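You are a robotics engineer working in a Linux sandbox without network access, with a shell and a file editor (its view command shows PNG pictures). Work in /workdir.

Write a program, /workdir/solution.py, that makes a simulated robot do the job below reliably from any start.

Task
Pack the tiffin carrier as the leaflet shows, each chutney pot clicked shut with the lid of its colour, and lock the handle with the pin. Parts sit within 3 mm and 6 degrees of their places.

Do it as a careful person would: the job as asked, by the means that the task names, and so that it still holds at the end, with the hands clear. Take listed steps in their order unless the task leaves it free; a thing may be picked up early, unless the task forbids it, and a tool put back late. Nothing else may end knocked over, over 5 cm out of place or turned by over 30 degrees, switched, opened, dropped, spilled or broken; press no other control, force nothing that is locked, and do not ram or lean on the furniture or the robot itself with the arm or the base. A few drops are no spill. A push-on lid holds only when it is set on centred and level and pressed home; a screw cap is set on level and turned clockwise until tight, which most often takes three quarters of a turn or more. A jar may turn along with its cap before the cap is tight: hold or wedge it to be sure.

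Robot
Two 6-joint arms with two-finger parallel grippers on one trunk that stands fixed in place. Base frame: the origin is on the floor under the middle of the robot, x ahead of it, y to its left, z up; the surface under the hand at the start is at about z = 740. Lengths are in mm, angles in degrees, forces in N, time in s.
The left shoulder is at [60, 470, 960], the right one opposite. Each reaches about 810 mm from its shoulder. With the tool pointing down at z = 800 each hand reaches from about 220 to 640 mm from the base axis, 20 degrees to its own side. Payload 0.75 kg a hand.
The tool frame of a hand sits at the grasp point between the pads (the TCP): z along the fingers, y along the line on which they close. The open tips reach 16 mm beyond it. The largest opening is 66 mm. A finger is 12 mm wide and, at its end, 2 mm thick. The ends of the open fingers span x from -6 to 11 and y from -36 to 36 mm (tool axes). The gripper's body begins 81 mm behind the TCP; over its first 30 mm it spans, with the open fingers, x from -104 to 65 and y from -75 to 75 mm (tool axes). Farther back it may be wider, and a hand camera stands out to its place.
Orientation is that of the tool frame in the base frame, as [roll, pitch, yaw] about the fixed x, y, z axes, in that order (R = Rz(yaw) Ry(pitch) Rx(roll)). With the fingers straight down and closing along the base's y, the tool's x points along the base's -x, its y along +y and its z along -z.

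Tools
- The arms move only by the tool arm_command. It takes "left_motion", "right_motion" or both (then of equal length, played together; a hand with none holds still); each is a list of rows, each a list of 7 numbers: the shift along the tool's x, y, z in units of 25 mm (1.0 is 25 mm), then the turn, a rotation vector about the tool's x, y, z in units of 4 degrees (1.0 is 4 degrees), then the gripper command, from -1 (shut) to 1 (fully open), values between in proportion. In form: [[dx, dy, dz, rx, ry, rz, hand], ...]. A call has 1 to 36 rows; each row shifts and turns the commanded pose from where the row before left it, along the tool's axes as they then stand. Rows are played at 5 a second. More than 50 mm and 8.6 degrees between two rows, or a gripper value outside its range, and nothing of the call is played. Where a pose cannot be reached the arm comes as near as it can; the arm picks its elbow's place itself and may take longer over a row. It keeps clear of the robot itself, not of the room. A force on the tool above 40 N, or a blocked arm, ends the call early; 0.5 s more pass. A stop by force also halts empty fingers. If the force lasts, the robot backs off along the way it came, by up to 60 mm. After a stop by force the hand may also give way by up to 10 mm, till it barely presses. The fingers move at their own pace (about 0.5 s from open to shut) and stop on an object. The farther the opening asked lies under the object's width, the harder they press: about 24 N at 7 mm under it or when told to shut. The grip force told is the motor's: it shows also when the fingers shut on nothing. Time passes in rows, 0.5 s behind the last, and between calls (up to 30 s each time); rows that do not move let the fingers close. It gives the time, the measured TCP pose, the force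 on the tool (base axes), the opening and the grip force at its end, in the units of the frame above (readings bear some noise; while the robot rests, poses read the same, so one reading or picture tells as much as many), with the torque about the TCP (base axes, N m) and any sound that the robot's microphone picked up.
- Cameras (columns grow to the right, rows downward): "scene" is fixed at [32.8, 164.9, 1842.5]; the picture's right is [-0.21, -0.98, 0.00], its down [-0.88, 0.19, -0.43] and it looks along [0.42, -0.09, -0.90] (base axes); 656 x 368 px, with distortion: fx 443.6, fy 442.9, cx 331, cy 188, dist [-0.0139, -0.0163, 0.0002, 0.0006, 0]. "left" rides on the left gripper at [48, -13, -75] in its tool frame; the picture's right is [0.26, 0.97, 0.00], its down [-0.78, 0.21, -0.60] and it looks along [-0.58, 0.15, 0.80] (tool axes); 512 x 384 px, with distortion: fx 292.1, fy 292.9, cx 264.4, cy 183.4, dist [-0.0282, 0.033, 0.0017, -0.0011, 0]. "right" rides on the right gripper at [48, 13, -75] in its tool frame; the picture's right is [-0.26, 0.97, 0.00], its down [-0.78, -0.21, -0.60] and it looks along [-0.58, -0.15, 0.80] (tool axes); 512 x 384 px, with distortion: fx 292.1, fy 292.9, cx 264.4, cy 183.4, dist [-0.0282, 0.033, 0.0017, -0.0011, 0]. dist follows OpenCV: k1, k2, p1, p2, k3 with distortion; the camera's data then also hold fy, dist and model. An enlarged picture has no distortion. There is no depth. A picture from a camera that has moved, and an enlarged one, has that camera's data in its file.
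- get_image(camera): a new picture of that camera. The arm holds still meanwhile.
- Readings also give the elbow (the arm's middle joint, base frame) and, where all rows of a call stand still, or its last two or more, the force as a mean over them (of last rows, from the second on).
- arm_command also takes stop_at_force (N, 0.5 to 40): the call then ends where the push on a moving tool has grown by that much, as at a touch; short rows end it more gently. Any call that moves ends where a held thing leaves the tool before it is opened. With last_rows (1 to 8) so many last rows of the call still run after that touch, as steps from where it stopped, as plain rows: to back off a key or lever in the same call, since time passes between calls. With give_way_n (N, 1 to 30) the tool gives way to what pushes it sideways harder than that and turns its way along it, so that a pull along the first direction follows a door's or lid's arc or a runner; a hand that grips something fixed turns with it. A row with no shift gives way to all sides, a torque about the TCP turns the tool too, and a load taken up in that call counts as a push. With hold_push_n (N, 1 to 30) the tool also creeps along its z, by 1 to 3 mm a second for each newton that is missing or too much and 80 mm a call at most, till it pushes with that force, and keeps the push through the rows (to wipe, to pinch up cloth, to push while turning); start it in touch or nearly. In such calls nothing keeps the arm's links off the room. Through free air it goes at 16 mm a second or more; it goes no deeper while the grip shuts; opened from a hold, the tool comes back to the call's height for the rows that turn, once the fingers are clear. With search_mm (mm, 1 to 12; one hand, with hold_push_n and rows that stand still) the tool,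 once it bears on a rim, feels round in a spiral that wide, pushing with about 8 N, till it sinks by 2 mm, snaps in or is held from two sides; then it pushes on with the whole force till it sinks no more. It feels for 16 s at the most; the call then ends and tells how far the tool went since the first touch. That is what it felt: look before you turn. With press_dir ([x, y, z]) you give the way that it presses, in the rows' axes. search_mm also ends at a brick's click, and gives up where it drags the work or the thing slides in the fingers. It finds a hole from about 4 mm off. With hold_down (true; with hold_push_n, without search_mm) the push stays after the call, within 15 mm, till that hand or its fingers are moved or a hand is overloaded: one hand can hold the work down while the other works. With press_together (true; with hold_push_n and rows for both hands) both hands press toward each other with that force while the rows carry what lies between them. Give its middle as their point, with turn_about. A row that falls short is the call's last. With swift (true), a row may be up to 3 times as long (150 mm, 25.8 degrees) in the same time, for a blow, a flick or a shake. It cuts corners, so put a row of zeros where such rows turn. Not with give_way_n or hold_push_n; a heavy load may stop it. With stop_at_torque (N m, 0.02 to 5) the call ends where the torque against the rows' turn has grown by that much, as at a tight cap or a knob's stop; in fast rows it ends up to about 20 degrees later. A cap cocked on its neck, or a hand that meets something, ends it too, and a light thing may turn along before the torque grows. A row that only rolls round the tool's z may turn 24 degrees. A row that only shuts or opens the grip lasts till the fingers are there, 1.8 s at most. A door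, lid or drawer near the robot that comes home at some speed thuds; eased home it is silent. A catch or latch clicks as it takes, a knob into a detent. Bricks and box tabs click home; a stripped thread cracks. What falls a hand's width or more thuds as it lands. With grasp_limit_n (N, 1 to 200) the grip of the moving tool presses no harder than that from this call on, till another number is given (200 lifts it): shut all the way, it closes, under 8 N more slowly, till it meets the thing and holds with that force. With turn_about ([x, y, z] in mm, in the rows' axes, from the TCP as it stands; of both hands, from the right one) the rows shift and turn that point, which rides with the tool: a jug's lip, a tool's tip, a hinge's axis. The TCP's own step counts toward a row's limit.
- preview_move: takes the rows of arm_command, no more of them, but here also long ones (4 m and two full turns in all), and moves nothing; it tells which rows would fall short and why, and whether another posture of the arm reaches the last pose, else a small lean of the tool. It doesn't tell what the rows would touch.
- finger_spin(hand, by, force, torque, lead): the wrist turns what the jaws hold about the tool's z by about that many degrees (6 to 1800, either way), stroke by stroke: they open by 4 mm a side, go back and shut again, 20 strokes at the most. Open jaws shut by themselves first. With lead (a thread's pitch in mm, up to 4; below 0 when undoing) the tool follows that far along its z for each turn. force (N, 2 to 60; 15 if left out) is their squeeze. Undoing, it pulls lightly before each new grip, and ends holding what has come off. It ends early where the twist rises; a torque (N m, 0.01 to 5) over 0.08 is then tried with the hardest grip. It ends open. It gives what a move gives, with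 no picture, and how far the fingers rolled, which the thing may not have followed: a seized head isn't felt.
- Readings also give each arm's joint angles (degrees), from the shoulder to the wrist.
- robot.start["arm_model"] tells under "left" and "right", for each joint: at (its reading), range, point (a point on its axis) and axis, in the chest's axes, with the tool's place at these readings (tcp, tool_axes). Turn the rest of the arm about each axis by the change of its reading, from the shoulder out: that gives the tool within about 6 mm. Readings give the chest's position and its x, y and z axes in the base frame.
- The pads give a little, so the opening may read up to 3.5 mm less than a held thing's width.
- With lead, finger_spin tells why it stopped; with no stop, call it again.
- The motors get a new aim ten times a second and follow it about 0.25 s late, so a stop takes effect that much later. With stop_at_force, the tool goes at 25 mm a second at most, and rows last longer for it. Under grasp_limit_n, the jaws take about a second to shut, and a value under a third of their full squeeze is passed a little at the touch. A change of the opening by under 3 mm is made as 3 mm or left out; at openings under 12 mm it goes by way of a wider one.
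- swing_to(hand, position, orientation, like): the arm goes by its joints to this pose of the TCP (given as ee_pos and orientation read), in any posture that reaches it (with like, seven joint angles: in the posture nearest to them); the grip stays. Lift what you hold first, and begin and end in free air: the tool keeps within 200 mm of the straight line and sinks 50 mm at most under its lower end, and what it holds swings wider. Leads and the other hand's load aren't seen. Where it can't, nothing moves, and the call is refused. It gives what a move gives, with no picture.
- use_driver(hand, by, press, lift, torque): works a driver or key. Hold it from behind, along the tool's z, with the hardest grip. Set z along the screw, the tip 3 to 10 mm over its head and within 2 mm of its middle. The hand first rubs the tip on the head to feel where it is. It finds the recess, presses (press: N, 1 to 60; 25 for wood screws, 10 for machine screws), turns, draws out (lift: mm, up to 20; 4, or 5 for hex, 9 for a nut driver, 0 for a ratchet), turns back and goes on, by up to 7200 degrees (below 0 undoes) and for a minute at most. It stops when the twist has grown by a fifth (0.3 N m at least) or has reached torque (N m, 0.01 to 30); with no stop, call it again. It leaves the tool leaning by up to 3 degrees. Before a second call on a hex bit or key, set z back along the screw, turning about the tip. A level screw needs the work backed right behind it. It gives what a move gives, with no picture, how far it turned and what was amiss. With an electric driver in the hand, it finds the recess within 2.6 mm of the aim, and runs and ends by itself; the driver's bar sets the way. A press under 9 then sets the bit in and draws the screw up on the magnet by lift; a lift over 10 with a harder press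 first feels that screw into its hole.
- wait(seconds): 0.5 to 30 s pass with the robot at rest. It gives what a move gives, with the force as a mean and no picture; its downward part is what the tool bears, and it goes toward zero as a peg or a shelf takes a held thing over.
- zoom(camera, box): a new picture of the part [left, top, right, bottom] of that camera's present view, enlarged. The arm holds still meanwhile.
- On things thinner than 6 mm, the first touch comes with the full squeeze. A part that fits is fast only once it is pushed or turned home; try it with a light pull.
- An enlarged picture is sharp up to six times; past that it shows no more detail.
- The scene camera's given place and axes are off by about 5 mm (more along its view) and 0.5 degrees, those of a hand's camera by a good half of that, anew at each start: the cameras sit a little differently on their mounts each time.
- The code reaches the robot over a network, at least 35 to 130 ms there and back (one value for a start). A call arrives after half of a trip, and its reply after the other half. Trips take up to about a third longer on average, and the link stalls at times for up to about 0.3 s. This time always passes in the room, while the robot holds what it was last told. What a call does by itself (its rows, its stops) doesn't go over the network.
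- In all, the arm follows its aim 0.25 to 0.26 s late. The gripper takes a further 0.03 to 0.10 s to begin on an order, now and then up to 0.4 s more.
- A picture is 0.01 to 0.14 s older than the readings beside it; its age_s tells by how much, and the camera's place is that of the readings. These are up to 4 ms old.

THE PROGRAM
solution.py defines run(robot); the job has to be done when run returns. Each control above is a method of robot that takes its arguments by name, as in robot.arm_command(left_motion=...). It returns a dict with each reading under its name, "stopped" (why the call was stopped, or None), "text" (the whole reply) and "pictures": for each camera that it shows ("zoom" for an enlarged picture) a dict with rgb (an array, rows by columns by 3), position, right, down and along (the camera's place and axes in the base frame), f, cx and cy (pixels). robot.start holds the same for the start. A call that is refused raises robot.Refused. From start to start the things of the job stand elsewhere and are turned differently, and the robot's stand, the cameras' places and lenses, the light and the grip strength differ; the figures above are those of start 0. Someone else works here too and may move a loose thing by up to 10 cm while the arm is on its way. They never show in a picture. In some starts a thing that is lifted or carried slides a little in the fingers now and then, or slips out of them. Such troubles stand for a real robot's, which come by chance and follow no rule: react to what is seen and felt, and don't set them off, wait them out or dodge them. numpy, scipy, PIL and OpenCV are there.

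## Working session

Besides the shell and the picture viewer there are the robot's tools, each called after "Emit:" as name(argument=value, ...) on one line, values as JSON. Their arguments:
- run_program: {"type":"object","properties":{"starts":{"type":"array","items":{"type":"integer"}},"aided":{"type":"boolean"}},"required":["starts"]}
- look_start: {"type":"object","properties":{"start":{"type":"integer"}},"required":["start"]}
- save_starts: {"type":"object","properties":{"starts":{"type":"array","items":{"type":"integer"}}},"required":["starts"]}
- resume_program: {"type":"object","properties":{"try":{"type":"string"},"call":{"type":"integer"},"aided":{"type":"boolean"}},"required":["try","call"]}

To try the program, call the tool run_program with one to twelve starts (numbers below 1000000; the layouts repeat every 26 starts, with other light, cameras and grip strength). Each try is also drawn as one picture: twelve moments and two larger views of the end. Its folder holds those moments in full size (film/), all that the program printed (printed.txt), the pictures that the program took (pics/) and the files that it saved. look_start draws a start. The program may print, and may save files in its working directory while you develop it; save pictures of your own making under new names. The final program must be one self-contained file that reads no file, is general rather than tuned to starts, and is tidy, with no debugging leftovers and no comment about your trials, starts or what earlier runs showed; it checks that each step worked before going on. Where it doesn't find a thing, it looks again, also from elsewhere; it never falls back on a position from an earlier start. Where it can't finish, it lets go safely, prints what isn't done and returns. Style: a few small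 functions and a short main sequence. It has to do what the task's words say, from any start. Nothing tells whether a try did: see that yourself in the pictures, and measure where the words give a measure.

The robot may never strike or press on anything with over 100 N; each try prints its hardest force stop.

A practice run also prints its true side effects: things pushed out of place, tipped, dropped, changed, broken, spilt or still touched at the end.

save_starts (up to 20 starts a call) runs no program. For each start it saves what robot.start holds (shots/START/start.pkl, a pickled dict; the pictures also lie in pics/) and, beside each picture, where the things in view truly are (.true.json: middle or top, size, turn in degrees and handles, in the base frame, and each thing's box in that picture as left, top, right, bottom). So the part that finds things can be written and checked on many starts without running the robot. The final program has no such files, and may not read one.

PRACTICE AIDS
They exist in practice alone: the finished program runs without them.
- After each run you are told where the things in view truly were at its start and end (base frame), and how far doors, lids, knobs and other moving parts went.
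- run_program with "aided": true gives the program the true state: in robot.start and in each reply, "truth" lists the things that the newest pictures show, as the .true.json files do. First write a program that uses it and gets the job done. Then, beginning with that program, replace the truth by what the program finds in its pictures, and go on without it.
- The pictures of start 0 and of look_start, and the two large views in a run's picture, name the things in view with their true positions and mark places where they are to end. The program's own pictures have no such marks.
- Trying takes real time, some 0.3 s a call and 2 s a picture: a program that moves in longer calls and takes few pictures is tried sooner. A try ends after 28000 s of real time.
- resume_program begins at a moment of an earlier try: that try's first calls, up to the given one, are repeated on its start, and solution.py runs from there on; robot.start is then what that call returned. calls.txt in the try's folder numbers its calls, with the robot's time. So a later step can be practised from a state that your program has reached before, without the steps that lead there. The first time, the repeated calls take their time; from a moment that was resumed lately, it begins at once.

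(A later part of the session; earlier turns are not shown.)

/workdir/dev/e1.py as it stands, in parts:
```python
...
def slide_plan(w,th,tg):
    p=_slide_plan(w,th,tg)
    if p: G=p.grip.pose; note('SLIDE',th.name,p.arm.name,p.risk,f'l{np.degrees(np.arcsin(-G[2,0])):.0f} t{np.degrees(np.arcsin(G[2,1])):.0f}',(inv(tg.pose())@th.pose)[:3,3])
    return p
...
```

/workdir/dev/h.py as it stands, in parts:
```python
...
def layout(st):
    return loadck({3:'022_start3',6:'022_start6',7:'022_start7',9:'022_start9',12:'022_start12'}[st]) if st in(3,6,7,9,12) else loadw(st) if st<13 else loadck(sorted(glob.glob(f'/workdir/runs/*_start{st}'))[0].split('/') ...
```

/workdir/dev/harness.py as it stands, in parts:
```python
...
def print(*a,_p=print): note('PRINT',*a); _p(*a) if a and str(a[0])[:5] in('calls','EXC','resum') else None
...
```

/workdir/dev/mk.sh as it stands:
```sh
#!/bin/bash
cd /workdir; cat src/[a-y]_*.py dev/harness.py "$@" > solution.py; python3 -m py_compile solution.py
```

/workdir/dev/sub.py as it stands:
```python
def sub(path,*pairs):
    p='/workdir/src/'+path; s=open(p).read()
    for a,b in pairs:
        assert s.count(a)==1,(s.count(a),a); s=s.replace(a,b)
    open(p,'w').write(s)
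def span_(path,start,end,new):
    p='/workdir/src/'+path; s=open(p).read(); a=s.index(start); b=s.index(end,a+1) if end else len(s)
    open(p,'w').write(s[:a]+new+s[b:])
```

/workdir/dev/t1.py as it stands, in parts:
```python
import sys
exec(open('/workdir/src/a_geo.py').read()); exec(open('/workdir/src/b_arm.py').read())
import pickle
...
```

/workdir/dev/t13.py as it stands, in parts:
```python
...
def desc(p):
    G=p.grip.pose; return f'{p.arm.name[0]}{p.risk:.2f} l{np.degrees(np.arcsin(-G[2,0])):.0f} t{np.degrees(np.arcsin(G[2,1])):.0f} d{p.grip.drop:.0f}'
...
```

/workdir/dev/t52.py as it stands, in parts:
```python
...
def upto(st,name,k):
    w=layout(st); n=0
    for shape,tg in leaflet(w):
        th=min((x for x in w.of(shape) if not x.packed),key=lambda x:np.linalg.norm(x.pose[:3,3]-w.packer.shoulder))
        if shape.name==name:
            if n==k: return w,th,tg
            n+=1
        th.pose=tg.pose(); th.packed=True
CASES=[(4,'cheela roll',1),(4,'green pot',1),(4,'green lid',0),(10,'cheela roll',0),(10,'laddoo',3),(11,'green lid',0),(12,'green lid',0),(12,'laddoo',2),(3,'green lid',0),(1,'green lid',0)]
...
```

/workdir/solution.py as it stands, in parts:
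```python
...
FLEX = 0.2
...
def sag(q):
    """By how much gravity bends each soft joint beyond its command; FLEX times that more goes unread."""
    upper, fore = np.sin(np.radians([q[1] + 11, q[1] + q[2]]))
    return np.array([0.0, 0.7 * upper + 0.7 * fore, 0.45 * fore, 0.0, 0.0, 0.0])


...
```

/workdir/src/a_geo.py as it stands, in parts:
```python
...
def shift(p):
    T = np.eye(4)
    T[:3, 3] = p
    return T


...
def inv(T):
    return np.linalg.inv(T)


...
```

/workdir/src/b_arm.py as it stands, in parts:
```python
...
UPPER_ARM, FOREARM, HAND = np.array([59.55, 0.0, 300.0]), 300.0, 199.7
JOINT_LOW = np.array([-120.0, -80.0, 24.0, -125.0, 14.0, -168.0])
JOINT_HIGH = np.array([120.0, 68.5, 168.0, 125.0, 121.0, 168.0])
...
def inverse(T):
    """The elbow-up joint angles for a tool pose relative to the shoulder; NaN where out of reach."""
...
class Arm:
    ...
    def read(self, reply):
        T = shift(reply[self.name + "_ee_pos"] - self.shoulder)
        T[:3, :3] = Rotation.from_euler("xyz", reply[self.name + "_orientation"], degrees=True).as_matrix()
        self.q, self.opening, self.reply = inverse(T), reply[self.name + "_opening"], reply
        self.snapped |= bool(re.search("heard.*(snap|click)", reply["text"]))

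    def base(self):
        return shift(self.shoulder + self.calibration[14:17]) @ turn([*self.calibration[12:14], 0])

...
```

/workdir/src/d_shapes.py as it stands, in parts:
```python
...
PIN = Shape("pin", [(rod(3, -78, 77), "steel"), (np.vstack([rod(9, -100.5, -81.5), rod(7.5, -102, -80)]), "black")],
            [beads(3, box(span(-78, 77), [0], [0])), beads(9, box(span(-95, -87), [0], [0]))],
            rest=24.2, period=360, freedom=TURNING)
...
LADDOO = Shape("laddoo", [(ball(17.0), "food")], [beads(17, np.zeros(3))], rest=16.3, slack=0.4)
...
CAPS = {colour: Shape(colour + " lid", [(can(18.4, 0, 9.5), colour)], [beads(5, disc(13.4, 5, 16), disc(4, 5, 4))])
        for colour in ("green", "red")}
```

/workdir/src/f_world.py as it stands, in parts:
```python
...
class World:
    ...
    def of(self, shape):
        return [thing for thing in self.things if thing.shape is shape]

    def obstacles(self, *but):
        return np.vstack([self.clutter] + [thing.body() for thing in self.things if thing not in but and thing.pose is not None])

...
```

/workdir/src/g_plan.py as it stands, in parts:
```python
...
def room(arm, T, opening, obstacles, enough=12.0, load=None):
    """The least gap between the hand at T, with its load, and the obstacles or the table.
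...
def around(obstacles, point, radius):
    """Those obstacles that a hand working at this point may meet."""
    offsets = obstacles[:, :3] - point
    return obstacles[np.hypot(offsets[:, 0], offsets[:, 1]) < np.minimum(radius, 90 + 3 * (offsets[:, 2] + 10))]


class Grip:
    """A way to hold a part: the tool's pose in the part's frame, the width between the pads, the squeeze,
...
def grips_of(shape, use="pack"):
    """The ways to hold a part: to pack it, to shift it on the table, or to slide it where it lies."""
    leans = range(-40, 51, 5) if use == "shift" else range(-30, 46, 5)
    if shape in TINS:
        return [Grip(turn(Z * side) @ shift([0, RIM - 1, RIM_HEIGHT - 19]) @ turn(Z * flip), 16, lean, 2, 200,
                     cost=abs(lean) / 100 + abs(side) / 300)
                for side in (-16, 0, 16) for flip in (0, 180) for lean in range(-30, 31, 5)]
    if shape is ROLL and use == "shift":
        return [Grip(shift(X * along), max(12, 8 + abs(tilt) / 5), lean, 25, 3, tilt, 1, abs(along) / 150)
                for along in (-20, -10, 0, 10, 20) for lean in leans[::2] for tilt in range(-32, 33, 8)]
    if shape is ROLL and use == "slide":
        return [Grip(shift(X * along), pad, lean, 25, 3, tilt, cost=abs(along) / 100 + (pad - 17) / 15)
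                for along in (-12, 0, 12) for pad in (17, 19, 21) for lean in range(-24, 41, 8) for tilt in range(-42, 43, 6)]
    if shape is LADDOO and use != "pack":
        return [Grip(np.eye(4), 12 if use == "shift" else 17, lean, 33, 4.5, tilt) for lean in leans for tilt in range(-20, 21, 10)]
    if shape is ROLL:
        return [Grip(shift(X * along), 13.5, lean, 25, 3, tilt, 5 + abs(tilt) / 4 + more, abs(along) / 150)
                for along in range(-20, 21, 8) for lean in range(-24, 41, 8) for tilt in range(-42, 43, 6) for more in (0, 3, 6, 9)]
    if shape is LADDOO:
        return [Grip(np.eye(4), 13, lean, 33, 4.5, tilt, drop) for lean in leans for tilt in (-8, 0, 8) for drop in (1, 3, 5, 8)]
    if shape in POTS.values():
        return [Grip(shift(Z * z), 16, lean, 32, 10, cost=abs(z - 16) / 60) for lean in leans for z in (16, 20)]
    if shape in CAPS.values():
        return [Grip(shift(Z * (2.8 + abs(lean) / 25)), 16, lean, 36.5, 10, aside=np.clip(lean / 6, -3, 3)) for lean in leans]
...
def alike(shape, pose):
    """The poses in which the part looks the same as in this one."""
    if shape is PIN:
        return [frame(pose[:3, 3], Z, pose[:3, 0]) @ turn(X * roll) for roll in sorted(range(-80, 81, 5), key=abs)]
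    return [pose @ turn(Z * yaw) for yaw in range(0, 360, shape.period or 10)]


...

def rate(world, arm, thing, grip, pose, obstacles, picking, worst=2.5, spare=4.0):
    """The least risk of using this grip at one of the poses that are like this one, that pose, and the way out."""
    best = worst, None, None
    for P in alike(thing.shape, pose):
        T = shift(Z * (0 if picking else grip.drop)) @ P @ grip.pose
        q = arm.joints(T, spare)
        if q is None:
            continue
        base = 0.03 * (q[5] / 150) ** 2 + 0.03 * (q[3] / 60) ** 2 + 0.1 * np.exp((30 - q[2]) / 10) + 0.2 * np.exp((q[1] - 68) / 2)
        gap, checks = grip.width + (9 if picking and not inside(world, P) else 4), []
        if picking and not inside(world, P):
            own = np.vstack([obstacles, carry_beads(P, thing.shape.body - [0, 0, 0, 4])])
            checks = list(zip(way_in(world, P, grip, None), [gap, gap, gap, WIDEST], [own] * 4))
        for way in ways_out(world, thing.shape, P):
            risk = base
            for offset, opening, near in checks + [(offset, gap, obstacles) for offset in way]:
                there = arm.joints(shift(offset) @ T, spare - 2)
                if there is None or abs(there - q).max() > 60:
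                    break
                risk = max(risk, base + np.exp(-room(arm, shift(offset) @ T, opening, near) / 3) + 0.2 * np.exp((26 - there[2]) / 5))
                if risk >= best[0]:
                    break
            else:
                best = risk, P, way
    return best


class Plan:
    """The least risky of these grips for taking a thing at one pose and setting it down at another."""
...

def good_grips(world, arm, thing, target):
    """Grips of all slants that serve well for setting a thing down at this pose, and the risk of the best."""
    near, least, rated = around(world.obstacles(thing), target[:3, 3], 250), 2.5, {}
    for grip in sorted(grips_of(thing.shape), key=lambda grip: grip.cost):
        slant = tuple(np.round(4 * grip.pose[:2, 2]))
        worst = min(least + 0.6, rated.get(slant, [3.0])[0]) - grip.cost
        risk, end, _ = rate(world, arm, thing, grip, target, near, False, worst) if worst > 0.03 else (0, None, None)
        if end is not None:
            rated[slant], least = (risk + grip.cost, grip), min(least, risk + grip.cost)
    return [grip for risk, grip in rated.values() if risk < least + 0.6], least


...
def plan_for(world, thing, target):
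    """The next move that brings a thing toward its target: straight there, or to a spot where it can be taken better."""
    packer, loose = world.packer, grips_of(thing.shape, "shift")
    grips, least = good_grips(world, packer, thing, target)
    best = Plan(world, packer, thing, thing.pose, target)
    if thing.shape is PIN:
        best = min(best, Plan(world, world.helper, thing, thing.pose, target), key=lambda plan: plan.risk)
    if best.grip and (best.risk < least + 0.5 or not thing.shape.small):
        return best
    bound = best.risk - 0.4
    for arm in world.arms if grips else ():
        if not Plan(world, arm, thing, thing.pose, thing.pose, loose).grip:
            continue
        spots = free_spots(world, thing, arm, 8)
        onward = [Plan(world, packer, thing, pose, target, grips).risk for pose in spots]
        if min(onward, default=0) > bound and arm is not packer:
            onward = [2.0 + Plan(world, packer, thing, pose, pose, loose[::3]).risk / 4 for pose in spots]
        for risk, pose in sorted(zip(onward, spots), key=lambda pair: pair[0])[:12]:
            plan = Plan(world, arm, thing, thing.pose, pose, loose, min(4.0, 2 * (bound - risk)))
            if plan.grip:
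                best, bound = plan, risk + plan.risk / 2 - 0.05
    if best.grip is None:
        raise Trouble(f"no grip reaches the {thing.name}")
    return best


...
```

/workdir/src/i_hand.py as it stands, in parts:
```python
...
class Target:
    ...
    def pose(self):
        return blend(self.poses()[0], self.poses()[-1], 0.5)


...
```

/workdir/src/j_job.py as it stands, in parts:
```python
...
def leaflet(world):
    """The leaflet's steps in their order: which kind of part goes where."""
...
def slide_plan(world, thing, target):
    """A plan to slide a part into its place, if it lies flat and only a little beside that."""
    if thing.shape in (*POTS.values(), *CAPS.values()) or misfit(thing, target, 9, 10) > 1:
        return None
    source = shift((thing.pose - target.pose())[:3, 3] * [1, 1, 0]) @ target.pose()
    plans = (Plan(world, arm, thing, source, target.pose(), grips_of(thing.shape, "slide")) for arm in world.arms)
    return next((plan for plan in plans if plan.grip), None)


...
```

```bash
cd /workdir; cat > dev/t54.py <<'E'
exec(open('/workdir/dev/t52.py').read().split('\nif __name__')[0])
def raw(arm,T):
    q=inverse(inv(arm.base())@T)-arm.calibration[:6]; return q-FLEX*sag(q)
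for c in [CASES[i] for i in (5,6)]:
    w,th,tg=upto(*c); S=th.shape; print(c,w.helper.calibration[:6],w.helper.calibration[12:17]); near=around(w.obstacles(th),th.pose[:3,3],250)
    for arm in w.arms:
        for lean in list(range(-50,-29,5))+list(range(30,61,5)):
            rows=[]
            g=Grip(shift(Z*(2.8+abs(lean)/25)),16,lean,36.5,10,aside=np.clip(lean/6,-3,3))
            for P in alike(S,th.pose):
                T=P@g.pose; q=raw(arm,T)
                if not np.isfinite(q).all() or q[2]<24 or abs(q[5])>175: continue
                r=min(room(arm,shift(Z*z)@T,g.width+9,near) for z in(0,15,40))
                rows.append((q[1].round(1) if r>0 else 100-r,round(r,1),q.round(),raw(arm,T@shift(-Z*60)).round()))
            rows.sort(key=lambda r:r[0])
            if rows and rows[0][1]>-4: print('   ',arm.name[0],lean,*rows[0])
E
python3 dev/t54.py
```

```text
(11, 'green lid', 0) [-0.31 -0.16 -0.75  2.56  0.05 -1.45] [ 0.18  0.14  1.1   1.63 -1.38]
    l 55 103.91520250289321 -3.9 [-50.  71.  44.  60.  44. -93.] [ -54.   59.   61.   65.   45. -102.]
    l 60 102.6736084943141 -2.7 [ -51.   71.   46.   70.   44. -102.] [ -55.   60.   64.   75.   47. -112.]
    r -50 101.09953321686532 -1.1 [  51.   77.   30.  -51.   43. -110.] [ 55.  60.  56. -61.  39. -96.]
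    r -45 68.5 10.5 [  46.   69.   44.  -29.   26. -144.] [  47.   54.   67.  -39.   21. -132.]
    r -40 70.3 4.1 [  43.   70.   38.   -7.   32. -173.] [  44.   54.   62.   -8.   25. -171.]
    r 40 71.3 7.5 [43. 71. 36. -6. 34.  7.] [44. 55. 60. -8. 26.  9.]
    r 45 67.7 1.0 [44. 68. 46. -9. 22.  9.] [ 44.  53.  68. -12.  15.  13.]
    r 50 67.0 10.5 [ 46.  67.  50. -43.  19.  51.] [ 48.  53.  71. -63.  15.  72.]
    r 55 66.1 10.1 [ 47.  66.  55. -70.  15.  77.] [ 48.  53.  76. -99.  15. 109.]
    r 60 66.1 0.8 [  47.   66.   58. -103.   15.  111.] [  49.   53.   80. -126.   19.  136.]
(12, 'green lid', 0) [-0.33 -0.57  0.08  0.46  0.7  -1.1 ] [0.06 0.25 1.35 1.69 0.24]
    r -50 101.39314176412086 -1.4 [  49.   70.   45.  -51.   28. -113.] [ 51.  55.  67. -64.  26. -97.]
    r -45 66.8 9.6 [  43.   67.   48.   -7.   20. -171.] [  44.   52.   69.  -11.   13. -167.]
    r -40 69.7 9.6 [  43.   70.   40.   -4.   30. -173.] [  43.   54.   62.   -6.   23. -172.]
    r -35 75.7 9.6 [  43.   76.   25.   -3.   44. -175.] [  43.   57.   53.   -4.   34. -174.]
    r 40 70.5 9.6 [43. 71. 37. -4. 32.  6.] [43. 54. 61. -6. 24.  8.]
    r 45 67.3 9.6 [43. 67. 46. -7. 21.  9.] [ 44.  52.  68. -10.  14.  13.]
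    r 50 65.5 9.7 [ 43.  66.  53. -13.  11.  15.] [ 44.  51.  74. -32.   4.  34.]
    r 55 64.8 2.5 [ 43.  65.  58. -48.   3.  50.] [  44.   51.   79. -151.    5.  154.]
    r 60 65.9 0.5 [  47.   66.   59. -105.   14.  114.] [  49.   53.   80. -126.   19.  138.]
```

```bash
cd /workdir; cat > tmp/ed.py <<'E'
import sys; sys.path.insert(0,'dev')
from sub import *
sub('b_arm.py',('24.0, -125.0, 14.0, -168.0]','24.0, -125.0, 11.0, -168.0]'))
sub('g_plan.py',
('range(-40, 51, 5) if use','range(-45, 56, 5) if use'),
('for lean in leans[::2] for tilt in range(-32, 33, 8)]','for lean in leans[1::2] for tilt in range(-32, 33, 8)]'),
('+ 0.2 * np.exp((q[1] - 68) / 2)','+ 0.2 * np.exp((q[1] - 68) / 2)\n        base += 0.2 * np.exp((15 - q[4]) / 3)'))
E
python3 tmp/ed.py; grep -n "base = 0.03" -A2 src/g_plan.py; python3 dev/t13.py 11 12 10 & python3 dev/mock.py 0 0.0 | tail -3; python3 dev/mock.py 3 0.06 1| sort | uniq -c | tail -20; wait
```

```text
126:        base = 0.03 * (q[5] / 150) ** 2 + 0.03 * (q[3] / 60) ** 2 + 0.1 * np.exp((30 - q[2]) / 10) + 0.2 * np.exp((q[1] - 68) / 2)
127-        base += 0.2 * np.exp((15 - q[4]) / 3)
128-        gap, checks = grip.width + (9 if picking and not inside(world, P) else 4), []
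start 11 [544. 153.] 76s ribt: l0.06 l0 t0 d0 pull[-3. -3.] | grel: r0.85 l50 t0 d0>356,-20 l0.27 l20 t0 d0
The carrier is packed and its handle is locked.
823 calls 2201.2 s 76.12171649932861
start 12 [539. 135.] 86s ribt: l0.06 l0 t0 d0 pull[-3. -3.]
start 10 [522. 237.] 80s ribt: l0.06 l0 t0 d0 pull[-3. -3.]
      1 1499 calls 3453.4 s 254.48426699638367
      1 The carrier is packed and its handle is locked.
      8 the carrier is not where it was
      1 the cheela roll is not where it was
      1 the laddoo is not to be seen in its place
      2 the laddoo is not where it was
      6 the left arm stopped: slip
      1 the red pot is not where it was
      2 the right arm stopped: slip
```

```bash
cd /workdir; cat > tmp/ed.py <<'E'
import sys; sys.path.insert(0,'dev')
from sub import *
sub('g_plan.py',
('''    if shape is LADDOO and use != "pack":
        return [Grip(np.eye(4), 12 if use == "shift" else 17, lean, 33, 4.5, tilt) for lean in leans for tilt in range(-20, 21, 10)]
''','''    if shape is LADDOO and use == "shift":
        return [Grip(np.eye(4), 12, lean, 33, 4.5, tilt, 1) for lean in leans for tilt in range(-20, 21, 10)]
    if shape is LADDOO and use == "slide":
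        return [Grip(np.eye(4), pad, lean, 33, 4.5, tilt, cost=(pad - 17) / 15) for pad in (17, 19, 21) for lean in leans for tilt in (-8, 0, 8)]
'''),
('''        base = 0.03 * (q[5] / 150) ** 2 + 0.03 * (q[3] / 60) ** 2 + 0.1 * np.exp((30 - q[2]) / 10) + 0.2 * np.exp((q[1] - 68) / 2)
        base += 0.2 * np.exp((15 - q[4]) / 3)
''','''        base = strain(q)
'''),
('def rate(world','''def strain(q):
    """A cost for joints near their limits."""
    return (0.2 * np.exp((q[1] - 68) / 2) + 0.1 * np.exp((30 - q[2]) / 10) + 0.03 * (q[3] / 60) ** 2
            + 0.2 * np.exp((15 - q[4]) / 3) + 0.03 * (q[5] / 150) ** 2)


def rate(world'''))
E
python3 tmp/ed.py; cat > dev/t55.py <<'E'
exec(open('/workdir/dev/t13.py').read().split('\nif __name__')[0])
for st in map(int,sys.argv[1:]):
    w=layout(st); out=[]
    for shape,tg in leaflet(w):
        th=min((x for x in w.of(shape) if not x.packed),key=lambda x:np.linalg.norm(x.pose[:3,3]-w.packer.shoulder))
        th.pose=tg.pose()@shift([2,-2*(shape is not PIN),0]); t=time.time(); p=slide_plan(w,th,tg)
        if 'pot' not in th.name and th.shape not in CAPS.values(): out.append(th.name[:4]+' '+(desc(p)+f' p{-inv(p.grip.pose)[2,3]*-1:.0f}' if p else 'NONE')+f' {time.time()-t:.0f}s')
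        th.pose=tg.pose(); th.packed=True
    print(st,' | '.join(out))
E
python3 dev/t55.py 0 3 8 11
```

```text
0 ribb l0.20 l-10 t0 d0 p45 0s | chee l2.02 l0 t0 d0 p21 1s | chee l1.27 l0 t36 d0 p17 1s | chee l2.71 l16 t12 d0 p21 1s | thre l0.20 l-10 t0 d0 p45 0s | quar l0.21 l-10 t0 d0 p45 0s | ladd l1.05 l20 t0 d0 p21 1s | ladd l1.13 l-20 t-8 d0 p21 2s | ladd l1.06 l-20 t0 d0 p21 1s | ladd l1.48 l5 t8 d0 p21 2s | tiff l0.15 l20 t0 d0 p29 0s | hand l0.14 l-14 t-20 d0 p50 0s | pin r0.34 l15 t0 d0 p34 0s
3 ribb l0.05 l0 t0 d0 p45 0s | chee l0.84 l-6 t36 d0 p17 1s | chee l1.30 l-6 t36 d0 p17 1s | chee l2.71 l16 t12 d0 p21 1s | thre l0.05 l0 t0 d0 p45 0s | quar l0.05 l0 t0 d0 p45 0s | ladd l0.66 l10 t0 d0 p21 3s | ladd l0.85 l-10 t-8 d0 p21 4s | ladd l0.57 l-10 t0 d0 p21 3s | ladd l0.73 l-10 t8 d0 p21 4s | tiff l0.05 l-5 t0 d0 p28 0s | hand l0.06 l0 t0 d0 p54 0s | pin l1.42 l-5 t0 d0 p2 0s
8 ribb l0.05 l0 t0 d0 p45 0s | chee l0.69 l0 t36 d0 p17 1s | chee l1.33 l-6 t36 d0 p17 1s | chee l2.73 l16 t12 d0 p21 1s | thre l0.05 l0 t0 d0 p45 0s | quar l0.05 l0 t0 d0 p45 0s | ladd l0.67 l10 t0 d0 p21 3s | ladd l0.84 l-10 t-8 d0 p21 4s | ladd l0.58 l-10 t0 d0 p21 3s | ladd l0.73 l-10 t8 d0 p21 4s | tiff l0.04 l-5 t0 d0 p28 0s | hand l0.05 l-5 t0 d0 p54 0s | pin l0.55 l10 t0 d0 p26 0s
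11 ribb l0.06 l0 t0 d0 p45 0s | chee l1.82 l0 t0 d0 p21 1s | chee l1.27 l0 t36 d0 p17 1s | chee l2.71 l16 t12 d0 p21 1s | thre l0.06 l0 t0 d0 p45 0s | quar l0.06 l0 t0 d0 p45 0s | ladd l0.79 l10 t0 d0 p21 2s | ladd l0.86 l-10 t-8 d0 p21 3s | ladd l0.79 l-15 t0 d0 p21 2s | ladd l0.80 l-10 t8 d0 p21 2s | tiff l0.10 l10 t0 d0 p28 0s | hand l0.09 l0 t20 d0 p51 0s | pin r0.50 l15 t0 d0 p34 0s
```

```bash
cd /workdir; cat > tmp/ed.py <<'E'
import sys; sys.path.insert(0,'dev')
from sub import *
sub('j_job.py',
('''    plans = (Plan(world, arm, thing, source, target.pose(), grips_of(thing.shape, "slide")) for arm in world.arms)
    return next((plan for plan in plans if plan.grip), None)
''','''    plan = best_plan(world, thing, source, target.pose(), "slide")
    return plan if plan.grip else None
'''))
sub('g_plan.py',
('''    best = Plan(world, packer, thing, thing.pose, target)
    if thing.shape is PIN:
        best = min(best, Plan(world, world.helper, thing, thing.pose, target), key=lambda plan: plan.risk)
''','''    best = best_plan(world, thing, thing.pose, target)
'''),
('def good_grips(','''def best_plan(world, thing, source, target, use="pack"):
    """The plan of the packing arm, or for the pin that of the arm which does it better."""
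    arms = world.arms if thing.shape is PIN else [world.packer]
    return min((Plan(world, arm, thing, source, target, grips_of(thing.shape, use)) for arm in arms), key=lambda plan: plan.risk)


def good_grips('''))
E
python3 tmp/ed.py; python3 dev/mock.py 8 0.0 | tail -3; dev/mk.sh dev/e1.py
```

```text
The carrier is packed and its handle is locked.
657 calls 1755.1 s 65.91989469528198
```

Emit:
run_program(starts=[1,3,4,5,6,10,11,12], aided=true)

```text
start 1: the program ran to its end; ended at 2997 s after 1016 calls; force stops 0; side effects: none; picture: runs/025_start1/film.png
truly, at the start (base frame, mm): tiffin carrier middle [511.0, 193.0, 827.0], turned -91.0 degrees; ribbed tin middle [360.0, 360.0, 764.0], turned -90.0 degrees; three well tin middle [321.0, 533.0, 764.0], turned -87.0 degrees; quartered tin middle [502.0, 552.0, 764.0], turned 45.0 degrees; cheela roll middle [468.0, -18.0, 753.0], turned 96.0 degrees; cheela roll middle [478.0, -97.0, 761.0], turned 22.0 degrees; cheela roll middle [316.0, -201.0, 761.0], turned -162.0 degrees; laddoo middle [393.0, -281.0, 756.0], turned 45.0 degrees; laddoo middle [410.0, -210.0, 764.0], turned -90.0 degrees; laddoo middle [505.0, -210.0, 764.0], turned -90.0 degrees; laddoo middle [406.0, 20.0, 756.0], turned -180.0 degrees; green chutney pot middle [305.0, 29.0, 753.0], turned 36.0 degrees; red chutney pot middle [579.0, -97.0, 753.0], turned 2.0 degrees; green chutney pot middle [388.0, -33.0, 753.0], turned -89.0 degrees; tiffin lid middle [511.0, 349.0, 749.0], turned -87.0 degrees; carrying handle middle [371.0, 154.0, 786.0], turned -101.0 degrees
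truly, at the end (base frame, mm): tiffin carrier middle [511.0, 193.0, 827.0], turned -91.0 degrees; ribbed tin middle [510.0, 192.0, 770.0], turned -91.0 degrees; three well tin middle [510.0, 193.0, 812.0], turned 88.0 degrees; quartered tin middle [510.0, 194.0, 854.0], turned -92.0 degrees; cheela roll middle [478.0, 194.0, 763.0], turned 89.0 degrees; cheela roll middle [541.0, 191.0, 763.0], turned 88.0 degrees; laddoo middle [535.0, 168.0, 850.0], turned 109.0 degrees; green chutney pot middle [511.0, 232.0, 805.0], turned 58.0 degrees; tiffin lid middle [510.0, 194.0, 881.0], turned -69.0 degrees; carrying handle middle [510.0, 194.0, 917.0], turned -91.0 degrees; tiffin pin middle [511.0, 184.0, 898.0], turned 179.0 degrees; red pot lid middle [509.0, 193.0, 817.0], turned 147.0 degrees; green pot lid middle [511.0, 232.0, 817.0], turned -137.0 degrees; bow handle middle [368.0, -615.0, 804.0], turned -90.0 degrees; holed deck middle [322.0, -615.0, 762.0], turned -90.0 degrees; purple kulfi mould middle [370.0, -415.0, 782.0], turned -90.0 degrees
calls 1016 real 2456 cpu 136

start 3: the program ran to its end; ended at 4380 s after 1464 calls; force stops 0; side effects: none; picture: runs/025_start3/film.png
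truly, at the start (base frame, mm): tiffin carrier middle [481.0, 177.0, 827.0], turned -88.0 degrees; ribbed tin middle [364.0, 365.0, 764.0], turned -90.0 degrees; three well tin middle [335.0, 547.0, 764.0], turned -94.0 degrees; quartered tin middle [540.0, 536.0, 764.0], turned 35.0 degrees; cheela roll middle [552.0, -40.0, 753.0], turned -109.0 degrees; cheela roll middle [358.0, -109.0, 761.0], turned 170.0 degrees; cheela roll middle [301.0, -181.0, 761.0], turned -153.0 degrees; laddoo middle [332.0, -280.0, 756.0], turned 40.0 degrees; laddoo middle [588.0, -117.0, 756.0], turned 126.0 degrees; laddoo middle [505.0, -210.0, 764.0], turned -90.0 degrees; laddoo middle [637.0, -263.0, 756.0], turned -77.0 degrees; green chutney pot middle [413.0, 55.0, 753.0], turned 3.0 degrees; red chutney pot middle [478.0, 56.0, 753.0], turned 98.0 degrees; green chutney pot middle [319.0, -28.0, 753.0], turned -161.0 degrees; tiffin lid middle [507.0, 354.0, 749.0], turned -87.0 degrees; carrying handle middle [339.0, 157.0, 786.0], turned -92.0 degrees
truly, at the end (base frame, mm): tiffin carrier middle [486.0, 177.0, 827.0], turned -89.0 degrees; ribbed tin middle [485.0, 178.0, 770.0], turned -89.0 degrees; three well tin middle [485.0, 179.0, 812.0], turned 90.0 degrees; quartered tin middle [484.0, 179.0, 854.0], turned -89.0 degrees; green chutney pot middle [485.0, 140.0, 805.0], turned -61.0 degrees; red chutney pot middle [485.0, 179.0, 805.0], turned 98.0 degrees; tiffin lid middle [484.0, 179.0, 881.0], turned -66.0 degrees; carrying handle middle [485.0, 178.0, 917.0], turned -89.0 degrees; tiffin pin middle [486.0, 169.0, 898.0], turned -179.0 degrees; green pot lid middle [485.0, 218.0, 817.0], turned -76.0 degrees; red pot lid middle [485.0, 179.0, 817.0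], turned 96.0 degrees; bow handle middle [368.0, -615.0, 804.0], turned -90.0 degrees; holed deck middle [322.0, -615.0, 762.0], turned -90.0 degrees; purple kulfi mould middle [370.0, -415.0, 782.0], turned -90.0 degrees; deck rest middle [340.0, -615.0, 752.0], turned -90.0 degrees; green kulfi mould middle [370.0, -340.0, 782.0], turned -90.0 degrees
calls 1464 real 3764 cpu 183

start 4: the program ran to its end; ended at 4222 s after 1371 calls; force stops 0; side effects: none; picture: runs/025_start4/film.png
truly, at the start (base frame, mm): tiffin carrier middle [559.0, 73.0, 827.0], turned -87.0 degrees; ribbed tin middle [390.0, 261.0, 764.0], turned -87.0 degrees; three well tin middle [495.0, 445.0, 764.0], turned -83.0 degrees; quartered tin middle [672.0, 412.0, 764.0], turned -98.0 degrees; cheela roll middle [335.0, -214.0, 760.0], turned -167.0 degrees; cheela roll middle [626.0, -392.0, 753.0], turned 79.0 degrees; cheela roll middle [649.0, -233.0, 753.0], turned 167.0 degrees; laddoo middle [345.0, -408.0, 756.0], turned 109.0 degrees; laddoo middle [454.0, -313.0, 764.0], turned -88.0 degrees; laddoo middle [548.0, -309.0, 764.0], turned -88.0 degrees; laddoo middle [552.0, -225.0, 764.0], turned -88.0 degrees; green chutney pot middle [434.0, -126.0, 753.0], turned -89.0 degrees; red chutney pot middle [732.0, -278.0, 753.0], turned 37.0 degrees; green chutney pot middle [345.0, -108.0, 753.0], turned 23.0 degrees; tiffin lid middle [550.0, 241.0, 749.0], turned -80.0 degrees; carrying handle middle [405.0, 51.0, 786.0], turned -87.0 degrees
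truly, at the end (base frame, mm): tiffin carrier middle [527.0, 93.0, 827.0], turned -88.0 degrees; ribbed tin middle [527.0, 94.0, 770.0], turned 92.0 degrees; three well tin middle [526.0, 94.0, 812.0], turned -88.0 degrees; quartered tin middle [527.0, 93.0, 854.0], turned -88.0 degrees; green chutney pot middle [524.0, 132.0, 805.0], turned 67.0 degrees; tiffin lid middle [528.0, 93.0, 881.0], turned -79.0 degrees; carrying handle middle [528.0, 94.0, 917.0], turned -88.0 degrees; tiffin pin middle [528.0, 85.0, 898.0], turned -178.0 degrees; purple kulfi mould middle [420.0, -515.0, 782.0], turned -90.0 degrees; bow handle middle [418.0, -715.0, 804.0], turned -90.0 degrees; green kulfi mould middle [420.0, -440.0, 782.0], turned -90.0 degrees; holed deck middle [372.0, -715.0, 762.0], turned -90.0 degrees; steamer plate middle [428.0, 663.0, 751.0], turned -90.0 degrees; orange kulfi mould middle [515.0, -515.0, 782.0], turned -90.0 degrees; deck rest middle [390.0, -715.0, 752.0], turned -90.0 degrees; pink kulfi mould middle [515.0, -440.0, 782.0], turned -90.0 degrees
calls 1371 real 3763 cpu 139

start 5: the program ran to its end; ended at 4088 s after 1421 calls; force stops 0; side effects: none; picture: runs/025_start5/film.png
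truly, at the start (base frame, mm): tiffin carrier middle [507.0, 126.0, 827.0], turned -95.0 degrees; ribbed tin middle [362.0, 327.0, 764.0], turned 0.0 degrees; three well tin middle [361.0, 506.0, 764.0], turned 115.0 degrees; quartered tin middle [617.0, 501.0, 764.0], turned -151.0 degrees; cheela roll middle [508.0, -5.0, 753.0], turned 136.0 degrees; cheela roll middle [394.0, -155.0, 761.0], turned -145.0 degrees; cheela roll middle [492.0, -100.0, 757.0], turned 139.0 degrees; laddoo middle [688.0, -167.0, 756.0], turned -34.0 degrees; laddoo middle [556.0, -345.0, 756.0], turned 48.0 degrees; laddoo middle [577.0, -258.0, 756.0], turned 180.0 degrees; laddoo middle [512.0, -176.0, 764.0], turned -90.0 degrees; green chutney pot middle [411.0, -23.0, 753.0], turned 80.0 degrees; red chutney pot middle [597.0, -170.0, 753.0], turned 149.0 degrees; green chutney pot middle [340.0, -83.0, 753.0], turned -98.0 degrees; tiffin lid middle [518.0, 302.0, 749.0], turned -90.0 degrees; carrying handle middle [361.0, 105.0, 786.0], turned -104.0 degrees
truly, at the end (base frame, mm): tiffin carrier middle [506.0, 126.0, 827.0], turned -95.0 degrees; ribbed tin middle [507.0, 127.0, 770.0], turned -95.0 degrees; three well tin middle [506.0, 128.0, 812.0], turned 84.0 degrees; quartered tin middle [506.0, 128.0, 854.0], turned -96.0 degrees; cheela roll middle [475.0, 130.0, 763.0], turned 85.0 degrees; cheela roll middle [541.0, 126.0, 763.0], turned -93.0 degrees; green chutney pot middle [509.0, 167.0, 805.0], turned 45.0 degrees; tiffin lid middle [506.0, 127.0, 881.0], turned -93.0 degrees; carrying handle middle [507.0, 127.0, 917.0], turned -95.0 degrees; tiffin pin middle [507.0, 18.0, 827.0], turned -89.0 degrees; red pot lid middle [506.0, 129.0, 817.0],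 turned -103.0 degrees; green pot lid middle [502.0, 91.0, 818.0], turned -60.0 degrees; bow handle middle [368.0, -665.0, 804.0], turned -90.0 degrees; purple kulfi mould middle [370.0, -465.0, 782.0], turned -90.0 degrees; tiffin leaflet middle [699.0, 130.0, 873.0], turned -90.0 degrees; holed deck middle [322.0, -665.0, 762.0], turned -90.0 degrees
EXC the pin could not be packed
calls 1421 real 3477 cpu 177

start 6: the program ran to its end; ended at 1852 s after 774 calls; force stops 1, the hardest at 40 N; side effects: tf roll1 on the floor; picture: runs/025_start6/film.png
truly, at the start (base frame, mm): tiffin carrier middle [482.0, 139.0, 827.0], turned -90.0 degrees; ribbed tin middle [345.0, 326.0, 764.0], turned -54.0 degrees; three well tin middle [370.0, 518.0, 764.0], turned -88.0 degrees; quartered tin middle [692.0, 412.0, 764.0], turned -7.0 degrees; cheela roll middle [320.0, -330.0, 753.0], turned -10.0 degrees; cheela roll middle [421.0, -164.0, 761.0], turned -38.0 degrees; cheela roll middle [505.0, -180.0, 761.0], turned -7.0 degrees; laddoo middle [326.0, -254.0, 764.0], turned -91.0 degrees; laddoo middle [430.0, -332.0, 756.0], turned -67.0 degrees; laddoo middle [445.0, -66.0, 756.0], turned 78.0 degrees; laddoo middle [610.0, -211.0, 756.0], turned -93.0 degrees; green chutney pot middle [330.0, -60.0, 753.0], turned -80.0 degrees; red chutney pot middle [388.0, -38.0, 753.0], turned -78.0 degrees; green chutney pot middle [457.0, 13.0, 753.0], turned 84.0 degrees; tiffin lid middle [518.0, 302.0, 749.0], turned -90.0 degrees; carrying handle middle [360.0, 109.0, 786.0], turned -90.0 degrees
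truly, at the end (base frame, mm): tiffin carrier middle [486.0, 141.0, 827.0], turned -89.0 degrees; ribbed tin middle [487.0, 140.0, 770.0], turned -90.0 degrees; three well tin middle [370.0, 518.0, 764.0], turned -88.0 degrees; quartered tin middle [692.0, 412.0, 764.0], turned -7.0 degrees; cheela roll middle [520.0, 140.0, 763.0], turned 90.0 degrees; cheela roll middle [175.0, 724.0, 13.0], turned -119.0 degrees; cheela roll middle [453.0, 138.0, 763.0], turned -87.0 degrees; laddoo middle [326.0, -254.0, 764.0], turned -91.0 degrees; laddoo middle [430.0, -332.0, 756.0], turned -67.0 degrees; laddoo middle [445.0, -66.0, 756.0], turned 78.0 degrees; laddoo middle [610.0, -211.0, 756.0], turned -93.0 degrees; green chutney pot middle [330.0, -60.0, 753.0], turned -80.0 degrees; red chutney pot middle [388.0, -38.0, 753.0], turned -78.0 degrees; green chutney pot middle [457.0, 13.0, 753.0], turned 84.0 degrees; tiffin lid middle [518.0, 302.0, 749.0], turned -90.0 degrees; carrying handle middle [360.0, 109.0, 786.0], turned -90.0 degrees
EXC the cheela roll could not be packed
calls 774 real 1534 cpu 162

start 10: the program ran to its end; ended at 2966 s after 1009 calls; force stops 0; side effects: none; picture: runs/025_start10/film.png
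truly, at the start (base frame, mm): tiffin carrier middle [527.0, 235.0, 827.0], turned -91.0 degrees; ribbed tin middle [411.0, 439.0, 764.0], turned -86.0 degrees; three well tin middle [501.0, 617.0, 764.0], turned -97.0 degrees; quartered tin middle [745.0, 557.0, 764.0], turned 79.0 degrees; cheela roll middle [506.0, -185.0, 761.0], turned -137.0 degrees; cheela roll middle [605.0, 48.0, 753.0], turned -113.0 degrees; cheela roll middle [343.0, -240.0, 753.0], turned -176.0 degrees; laddoo middle [385.0, -160.0, 764.0], turned -90.0 degrees; laddoo middle [541.0, 16.0, 756.0], turned -150.0 degrees; laddoo middle [661.0, -71.0, 756.0], turned 133.0 degrees; laddoo middle [562.0, -76.0, 764.0], turned -90.0 degrees; green chutney pot middle [314.0, -84.0, 753.0], turned -147.0 degrees; red chutney pot middle [418.0, 100.0, 753.0], turned -81.0 degrees; green chutney pot middle [358.0, 84.0, 753.0], turned 155.0 degrees; tiffin lid middle [569.0, 413.0, 749.0], turned -86.0 degrees; carrying handle middle [384.0, 235.0, 786.0], turned -92.0 degrees
truly, at the end (base frame, mm): tiffin carrier middle [526.0, 235.0, 827.0], turned -91.0 degrees; ribbed tin middle [526.0, 236.0, 770.0], turned -91.0 degrees; three well tin middle [526.0, 237.0, 812.0], turned 89.0 degrees; quartered tin middle [526.0, 237.0, 854.0], turned 89.0 degrees; red chutney pot middle [525.0, 237.0, 805.0], turned -103.0 degrees; green chutney pot middle [524.0, 199.0, 805.0], turned 83.0 degrees; tiffin lid middle [525.0, 237.0, 881.0], turned -97.0 degrees; carrying handle middle [526.0, 236.0, 917.0], turned -91.0 degrees; tiffin pin middle [527.0, 227.0, 898.0], turned 179.0 degrees; green pot lid middle [524.0, 199.0, 817.0], turned 114.0 degrees; red pot lid middle [525.0, 237.0, 817.0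], turned 179.0 degrees; bow handle middle [418.0, -565.0, 804.0], turned -90.0 degrees; holed deck middle [372.0, -565.0, 762.0], turned -90.0 degrees; deck rest middle [390.0, -565.0, 752.0], turned -90.0 degrees; purple kulfi mould middle [420.0, -365.0, 782.0], turned -90.0 degrees; green kulfi mould middle [420.0, -290.0, 782.0], turned -90.0 degrees
calls 1009 real 2445 cpu 136

start 11: the program ran to its end; ended at 3890 s after 1357 calls; force stops 0; side effects: none; picture: runs/025_start11/film.png
truly, at the start (base frame, mm): tiffin carrier middle [545.0, 145.0, 827.0], turned -92.0 degrees; ribbed tin middle [409.0, 320.0, 764.0], turned -99.0 degrees; three well tin middle [417.0, 525.0, 764.0], turned -179.0 degrees; quartered tin middle [730.0, 477.0, 764.0], turned 13.0 degrees; cheela roll middle [344.0, -159.0, 761.0], turned -112.0 degrees; cheela roll middle [456.0, -236.0, 761.0], turned 14.0 degrees; cheela roll middle [481.0, -302.0, 761.0], turned 64.0 degrees; laddoo middle [711.0, -268.0, 756.0], turned 3.0 degrees; laddoo middle [425.0, -14.0, 756.0], turned -169.0 degrees; laddoo middle [533.0, -288.0, 764.0], turned -98.0 degrees; laddoo middle [588.0, -68.0, 756.0], turned 110.0 degrees; green chutney pot middle [503.0, 23.0, 753.0], turned -176.0 degrees; red chutney pot middle [465.0, -80.0, 753.0], turned 34.0 degrees; green chutney pot middle [406.0, -83.0, 753.0], turned -68.0 degrees; tiffin lid middle [569.0, 304.0, 749.0], turned -87.0 degrees; carrying handle middle [423.0, 116.0, 786.0], turned -87.0 degrees
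truly, at the end (base frame, mm): tiffin carrier middle [548.0, 143.0, 827.0], turned -88.0 degrees; ribbed tin middle [547.0, 144.0, 770.0], turned -88.0 degrees; three well tin middle [548.0, 145.0, 812.0], turned 92.0 degrees; quartered tin middle [548.0, 144.0, 854.0], turned -88.0 degrees; laddoo middle [574.0, 121.0, 850.0], turned -167.0 degrees; red chutney pot middle [547.0, 145.0, 805.0], turned 49.0 degrees; green chutney pot middle [549.0, 107.0, 805.0], turned -92.0 degrees; tiffin lid middle [549.0, 144.0, 881.0], turned -85.0 degrees; carrying handle middle [549.0, 144.0, 917.0], turned -88.0 degrees; tiffin pin middle [525.0, 138.0, 893.0], turned 148.0 degrees; bow handle middle [418.0, -665.0, 804.0], turned -90.0 degrees; tiffin leaflet middle [749.0, 130.0, 873.0], turned -90.0 degrees; purple kulfi mould middle [420.0, -465.0, 782.0], turned -90.0 degrees; holed deck middle [372.0, -665.0, 762.0], turned -90.0 degrees; green kulfi mould middle [420.0, -390.0, 782.0], turned -90.0 degrees; deck rest middle [390.0, -665.0, 752.0], turned -90.0 degrees
EXC the pin could not be packed
calls 1357 real 3291 cpu 159

start 12: the program ran to its end; ended at 3364 s after 1115 calls; force stops 0; side effects: none; picture: runs/025_start12/film.png
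truly, at the start (base frame, mm): tiffin carrier middle [539.0, 135.0, 827.0], turned -85.0 degrees; ribbed tin middle [414.0, 309.0, 764.0], turned -87.0 degrees; three well tin middle [389.0, 516.0, 764.0], turned -94.0 degrees; quartered tin middle [700.0, 499.0, 764.0], turned 80.0 degrees; cheela roll middle [431.0, -166.0, 761.0], turned 122.0 degrees; cheela roll middle [501.0, 13.0, 753.0], turned 13.0 degrees; cheela roll middle [544.0, -146.0, 761.0], turned -40.0 degrees; laddoo middle [385.0, -260.0, 764.0], turned -90.0 degrees; laddoo middle [672.0, -320.0, 756.0], turned -147.0 degrees; laddoo middle [728.0, -212.0, 756.0], turned -110.0 degrees; laddoo middle [644.0, -199.0, 756.0], turned 121.0 degrees; green chutney pot middle [472.0, -334.0, 753.0], turned 68.0 degrees; red chutney pot middle [444.0, -42.0, 753.0], turned 1.0 degrees; green chutney pot middle [350.0, -60.0, 753.0], turned -156.0 degrees; tiffin lid middle [569.0, 325.0, 749.0], turned -88.0 degrees; carrying handle middle [410.0, 109.0, 786.0], turned -90.0 degrees
truly, at the end (base frame, mm): tiffin carrier middle [538.0, 135.0, 827.0], turned -86.0 degrees; ribbed tin middle [538.0, 136.0, 770.0], turned -86.0 degrees; three well tin middle [538.0, 136.0, 812.0], turned 94.0 degrees; quartered tin middle [538.0, 137.0, 854.0], turned 94.0 degrees; cheela roll middle [570.0, 138.0, 763.0], turned 95.0 degrees; cheela roll middle [508.0, 134.0, 763.0], turned -86.0 degrees; green chutney pot middle [540.0, 98.0, 805.0], turned 179.0 degrees; tiffin lid middle [537.0, 137.0, 881.0], turned -115.0 degrees; carrying handle middle [537.0, 135.0, 917.0], turned -85.0 degrees; tiffin pin middle [538.0, 126.0, 898.0], turned -176.0 degrees; green pot lid middle [535.0, 174.0, 817.0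], turned 162.0 degrees; green pot lid middle [540.0, 98.0, 817.0], turned -37.0 degrees; bow handle middle [418.0, -665.0, 804.0], turned -90.0 degrees; purple kulfi mould middle [420.0, -465.0, 782.0], turned -90.0 degrees; holed deck middle [372.0, -665.0, 762.0], turned -90.0 degrees; green kulfi mould middle [420.0, -390.0, 782.0], turned -90.0 degrees
calls 1115 real 2781 cpu 132
```

```bash
cd /workdir; cat dev/n.py; for s in 1 3 4 5 6 10 11 12; do echo "== $s"; grep -E "PRINT|SLIDE|MISSING \[.+\]" runs/025_start$s/notes.txt | cut -c1-110 | sed 's/PRINT //' | tr '\n' ';'; echo; done
```

```text
# usage: n.py run from to [regex]: notes with runs of fits collapsed to the best
import sys,re
a,b=int(sys.argv[2]),int(sys.argv[3]); pat=sys.argv[4] if len(sys.argv)>4 else '.'; out=[]
for l in open(f'/workdir/runs/{sys.argv[1]}/notes.txt'):
    m=re.match(r'\[(\d+)\]',l)
    if not m or not a<=int(m[1])<=b or 'checkpoint' in l or 'jaws 66' in l: continue
    f=re.match(r'(\[\d+\])\s+fit#\d+ (.*?) (\d\.\d\d) ',l); l=re.sub(r' +',' ',l.strip()).replace('; the commanded pose is now the measured one','')
    if f and out and out[-1][0]==f.group(1,2):
        out[-1][3]+=1
        if f[3]>out[-1][1]: out[-1][1:3]=f[3],l
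    else: out.append([f and f.group(1,2),f and f[3],l,1])
for _,_,l,n in out:
    if re.search(pat,l): print(l[:170]+(f' x{n}' if n>1 else ''))
== 1
[196] SLIDE cheela roll left 1.72 l0 t42 [-0.3 -2.6 -2.4];[209] something is in the way at the cheela roll;[323] SLIDE three-well tin left 0.05 l0 t0 [ 0.6 -1.2  0.6];[395] the carrier is not where it was;[832] SLIDE laddoo left 0.71 l-10 t0 [-0.5  2.4 -0.1];
== 3
[89] the left arm stopped: stopped in row 8 (left hand): the held thing left the tool; the commanded pos;[159] the cheela roll cannot be set down as it is held;[243] SLIDE cheela roll left 0.88 l-6 t36 [ 1.9  0.7 -1. ];[255] something is in the way at the cheela roll;[275] SLIDE cheela roll left 1.57 l-6 t36 [ 5.6 -2.2  0.5];[289] something is in the way at the cheela roll;[309] SLIDE cheela roll left 1.70 l0 t42 [ 4.8 -2.8  1.3];[322] something is in the way at the cheela roll;[342] SLIDE cheela roll left 1.71 l0 t42 [ 5.9 -2.8  2.6];[363] SLIDE cheela roll left 1.58 l0 t42 [ 4.1 -2.3 -1. ];[382] SLIDE cheela roll left 0.93 l-6 t36 [ 4.3  0.4 -2. ];[392] something is in the way at the cheela roll;[415] SLIDE cheela roll left 1.25 l-6 t36 [ 4.  -1.3 -1.8];[428] something is in the way at the cheela roll;[448] SLIDE cheela roll left 1.69 l0 t42 [ 4.2 -2.7  0.7];[461] something is in the way at the cheela roll;[481] SLIDE cheela roll left 1.78 l0 t42 [ 5.3 -3.1 -1. ];[580] the three-well tin sits badly in the hand;[584] the three-well tin sits badly in the hand;[589] the left arm stopped: stopped in row 12 (left hand): the held thing left the tool; the commanded p;[645] SLIDE three-well tin left 0.05 l0 t0 [ 2.3 -0.2  0.6];[721] the carrier is not where it was;[829] something is in the way at the green lid;[1235] something is in the way at the laddoo;[1352] SLIDE tiffin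 lid left 0.05 l-5 t0 [ 0.9 -2.3  1.8];
== 4
[106] SLIDE ribbed tin left 0.09 l0 t0 [1.1 1.7 0.6];[200] the cheela roll is not where it was;[794] SLIDE quartered tin left 0.09 l0 t0 [ 2.4  2.5 -0.3];[875] SLIDE laddoo left 0.72 l15 t0 [-1.1 -2.6 -0.3];[896] the left arm stopped: stopped in row 8 (left hand): the held thing left the tool; the commanded po;[917] SLIDE laddoo left 0.77 l15 t0 [-3.5 -2.5 -0.5];[935] the left arm stopped: stopped in row 15 (left hand): the held thing left the tool; the commanded p;[953] SLIDE laddoo left 0.78 l15 t0 [-4.6 -2.5  2.2];[968] the left arm stopped: stopped in row 22 (left hand): the held thing left the tool; the commanded p;[986] SLIDE laddoo left 0.83 l15 t0 [-4.3 -3.8  2.6];[1223] SLIDE tiffin lid left 0.11 l15 t0 [ 3.2  2.1 -0.3];
== 5
[73] the ribbed tin is not where it was;[767] SLIDE laddoo left 0.57 l15 t0 [-0.7 -1.3  0. ];[1003] SLIDE tiffin lid left 0.07 l5 t0 [ 1.8 -1.4 -0.6];[1117] the pin is not to be seen in its place;[1206] the pin is not in sight;[1224] no grip reaches the pin;[1251] the pin is not where it was;[1279] the pin is not where it was;[1376] no grip reaches the pin;[1394] no grip reaches the pin;[1421] no grip reaches the pin;[1421] EXC the pin could not be packed;
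== 6
[132] the cheela roll is not where it was;[342] SLIDE cheela roll left 1.03 l-6 t36 [ 2.5  0.6 -0.7];[354] something is in the way at the cheela roll;[374] SLIDE cheela roll left 1.78 l0 t42 [ 4.6 -2.9  0.5];[394] SLIDE cheela roll left 1.51 l0 t42 [ 4.5 -1.8 -1. ];[407] something is in the way at the cheela roll;[427] SLIDE cheela roll left 1.88 l0 t42 [ 6.  -3.2  1.2];[446] SLIDE cheela roll left 1.39 l0 t42 [ 3.3 -1.1 -0.3];[496] something is in the way at the cheela roll;[525] something is in the left hand's way;[554] something is in the left hand's way;[574] no grip reaches the cheela roll;[661] the cheela roll is not in sight;[748] the cheela roll is not in sight;[772] the left arm stopped: stopped in row 21 (left hand): the force on the tool passed its limit at 40 ;[774] EXC the cheela roll could not be packed;
== 10
[104] SLIDE ribbed tin left 0.05 l0 t0 [0.5 2.2 0.6];[513] something is in the way at the red lid;[621] SLIDE quartered tin left 0.05 l0 t0 [2.  2.  0.4];[926] the pin cannot be set down as it is held;
== 11
[167] the cheela roll is not where it was;[351] the left arm stopped: stopped in row 5 (left hand): the held thing left the tool; the commanded po;[1026] SLIDE tiffin lid left 0.09 l10 t0 [ 3.3  0.3 -0.7];[1138] the pin is not to be seen in its place;[1158] no grip reaches the pin;[1177] no grip reaches the pin;[1204] no grip reaches the pin;[1300] the pin is not in sight;[1319] no grip reaches the pin;[1338] no grip reaches the pin;[1357] no grip reaches the pin;[1357] EXC the pin could not be packed;
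== 12
[105] SLIDE ribbed tin left 0.06 l0 t0 [1.5 1.6 0.2];[243] the cheela roll is not where it was;[747] SLIDE quartered tin left 0.06 l0 t0 [1.6 0.6 0.2];
```

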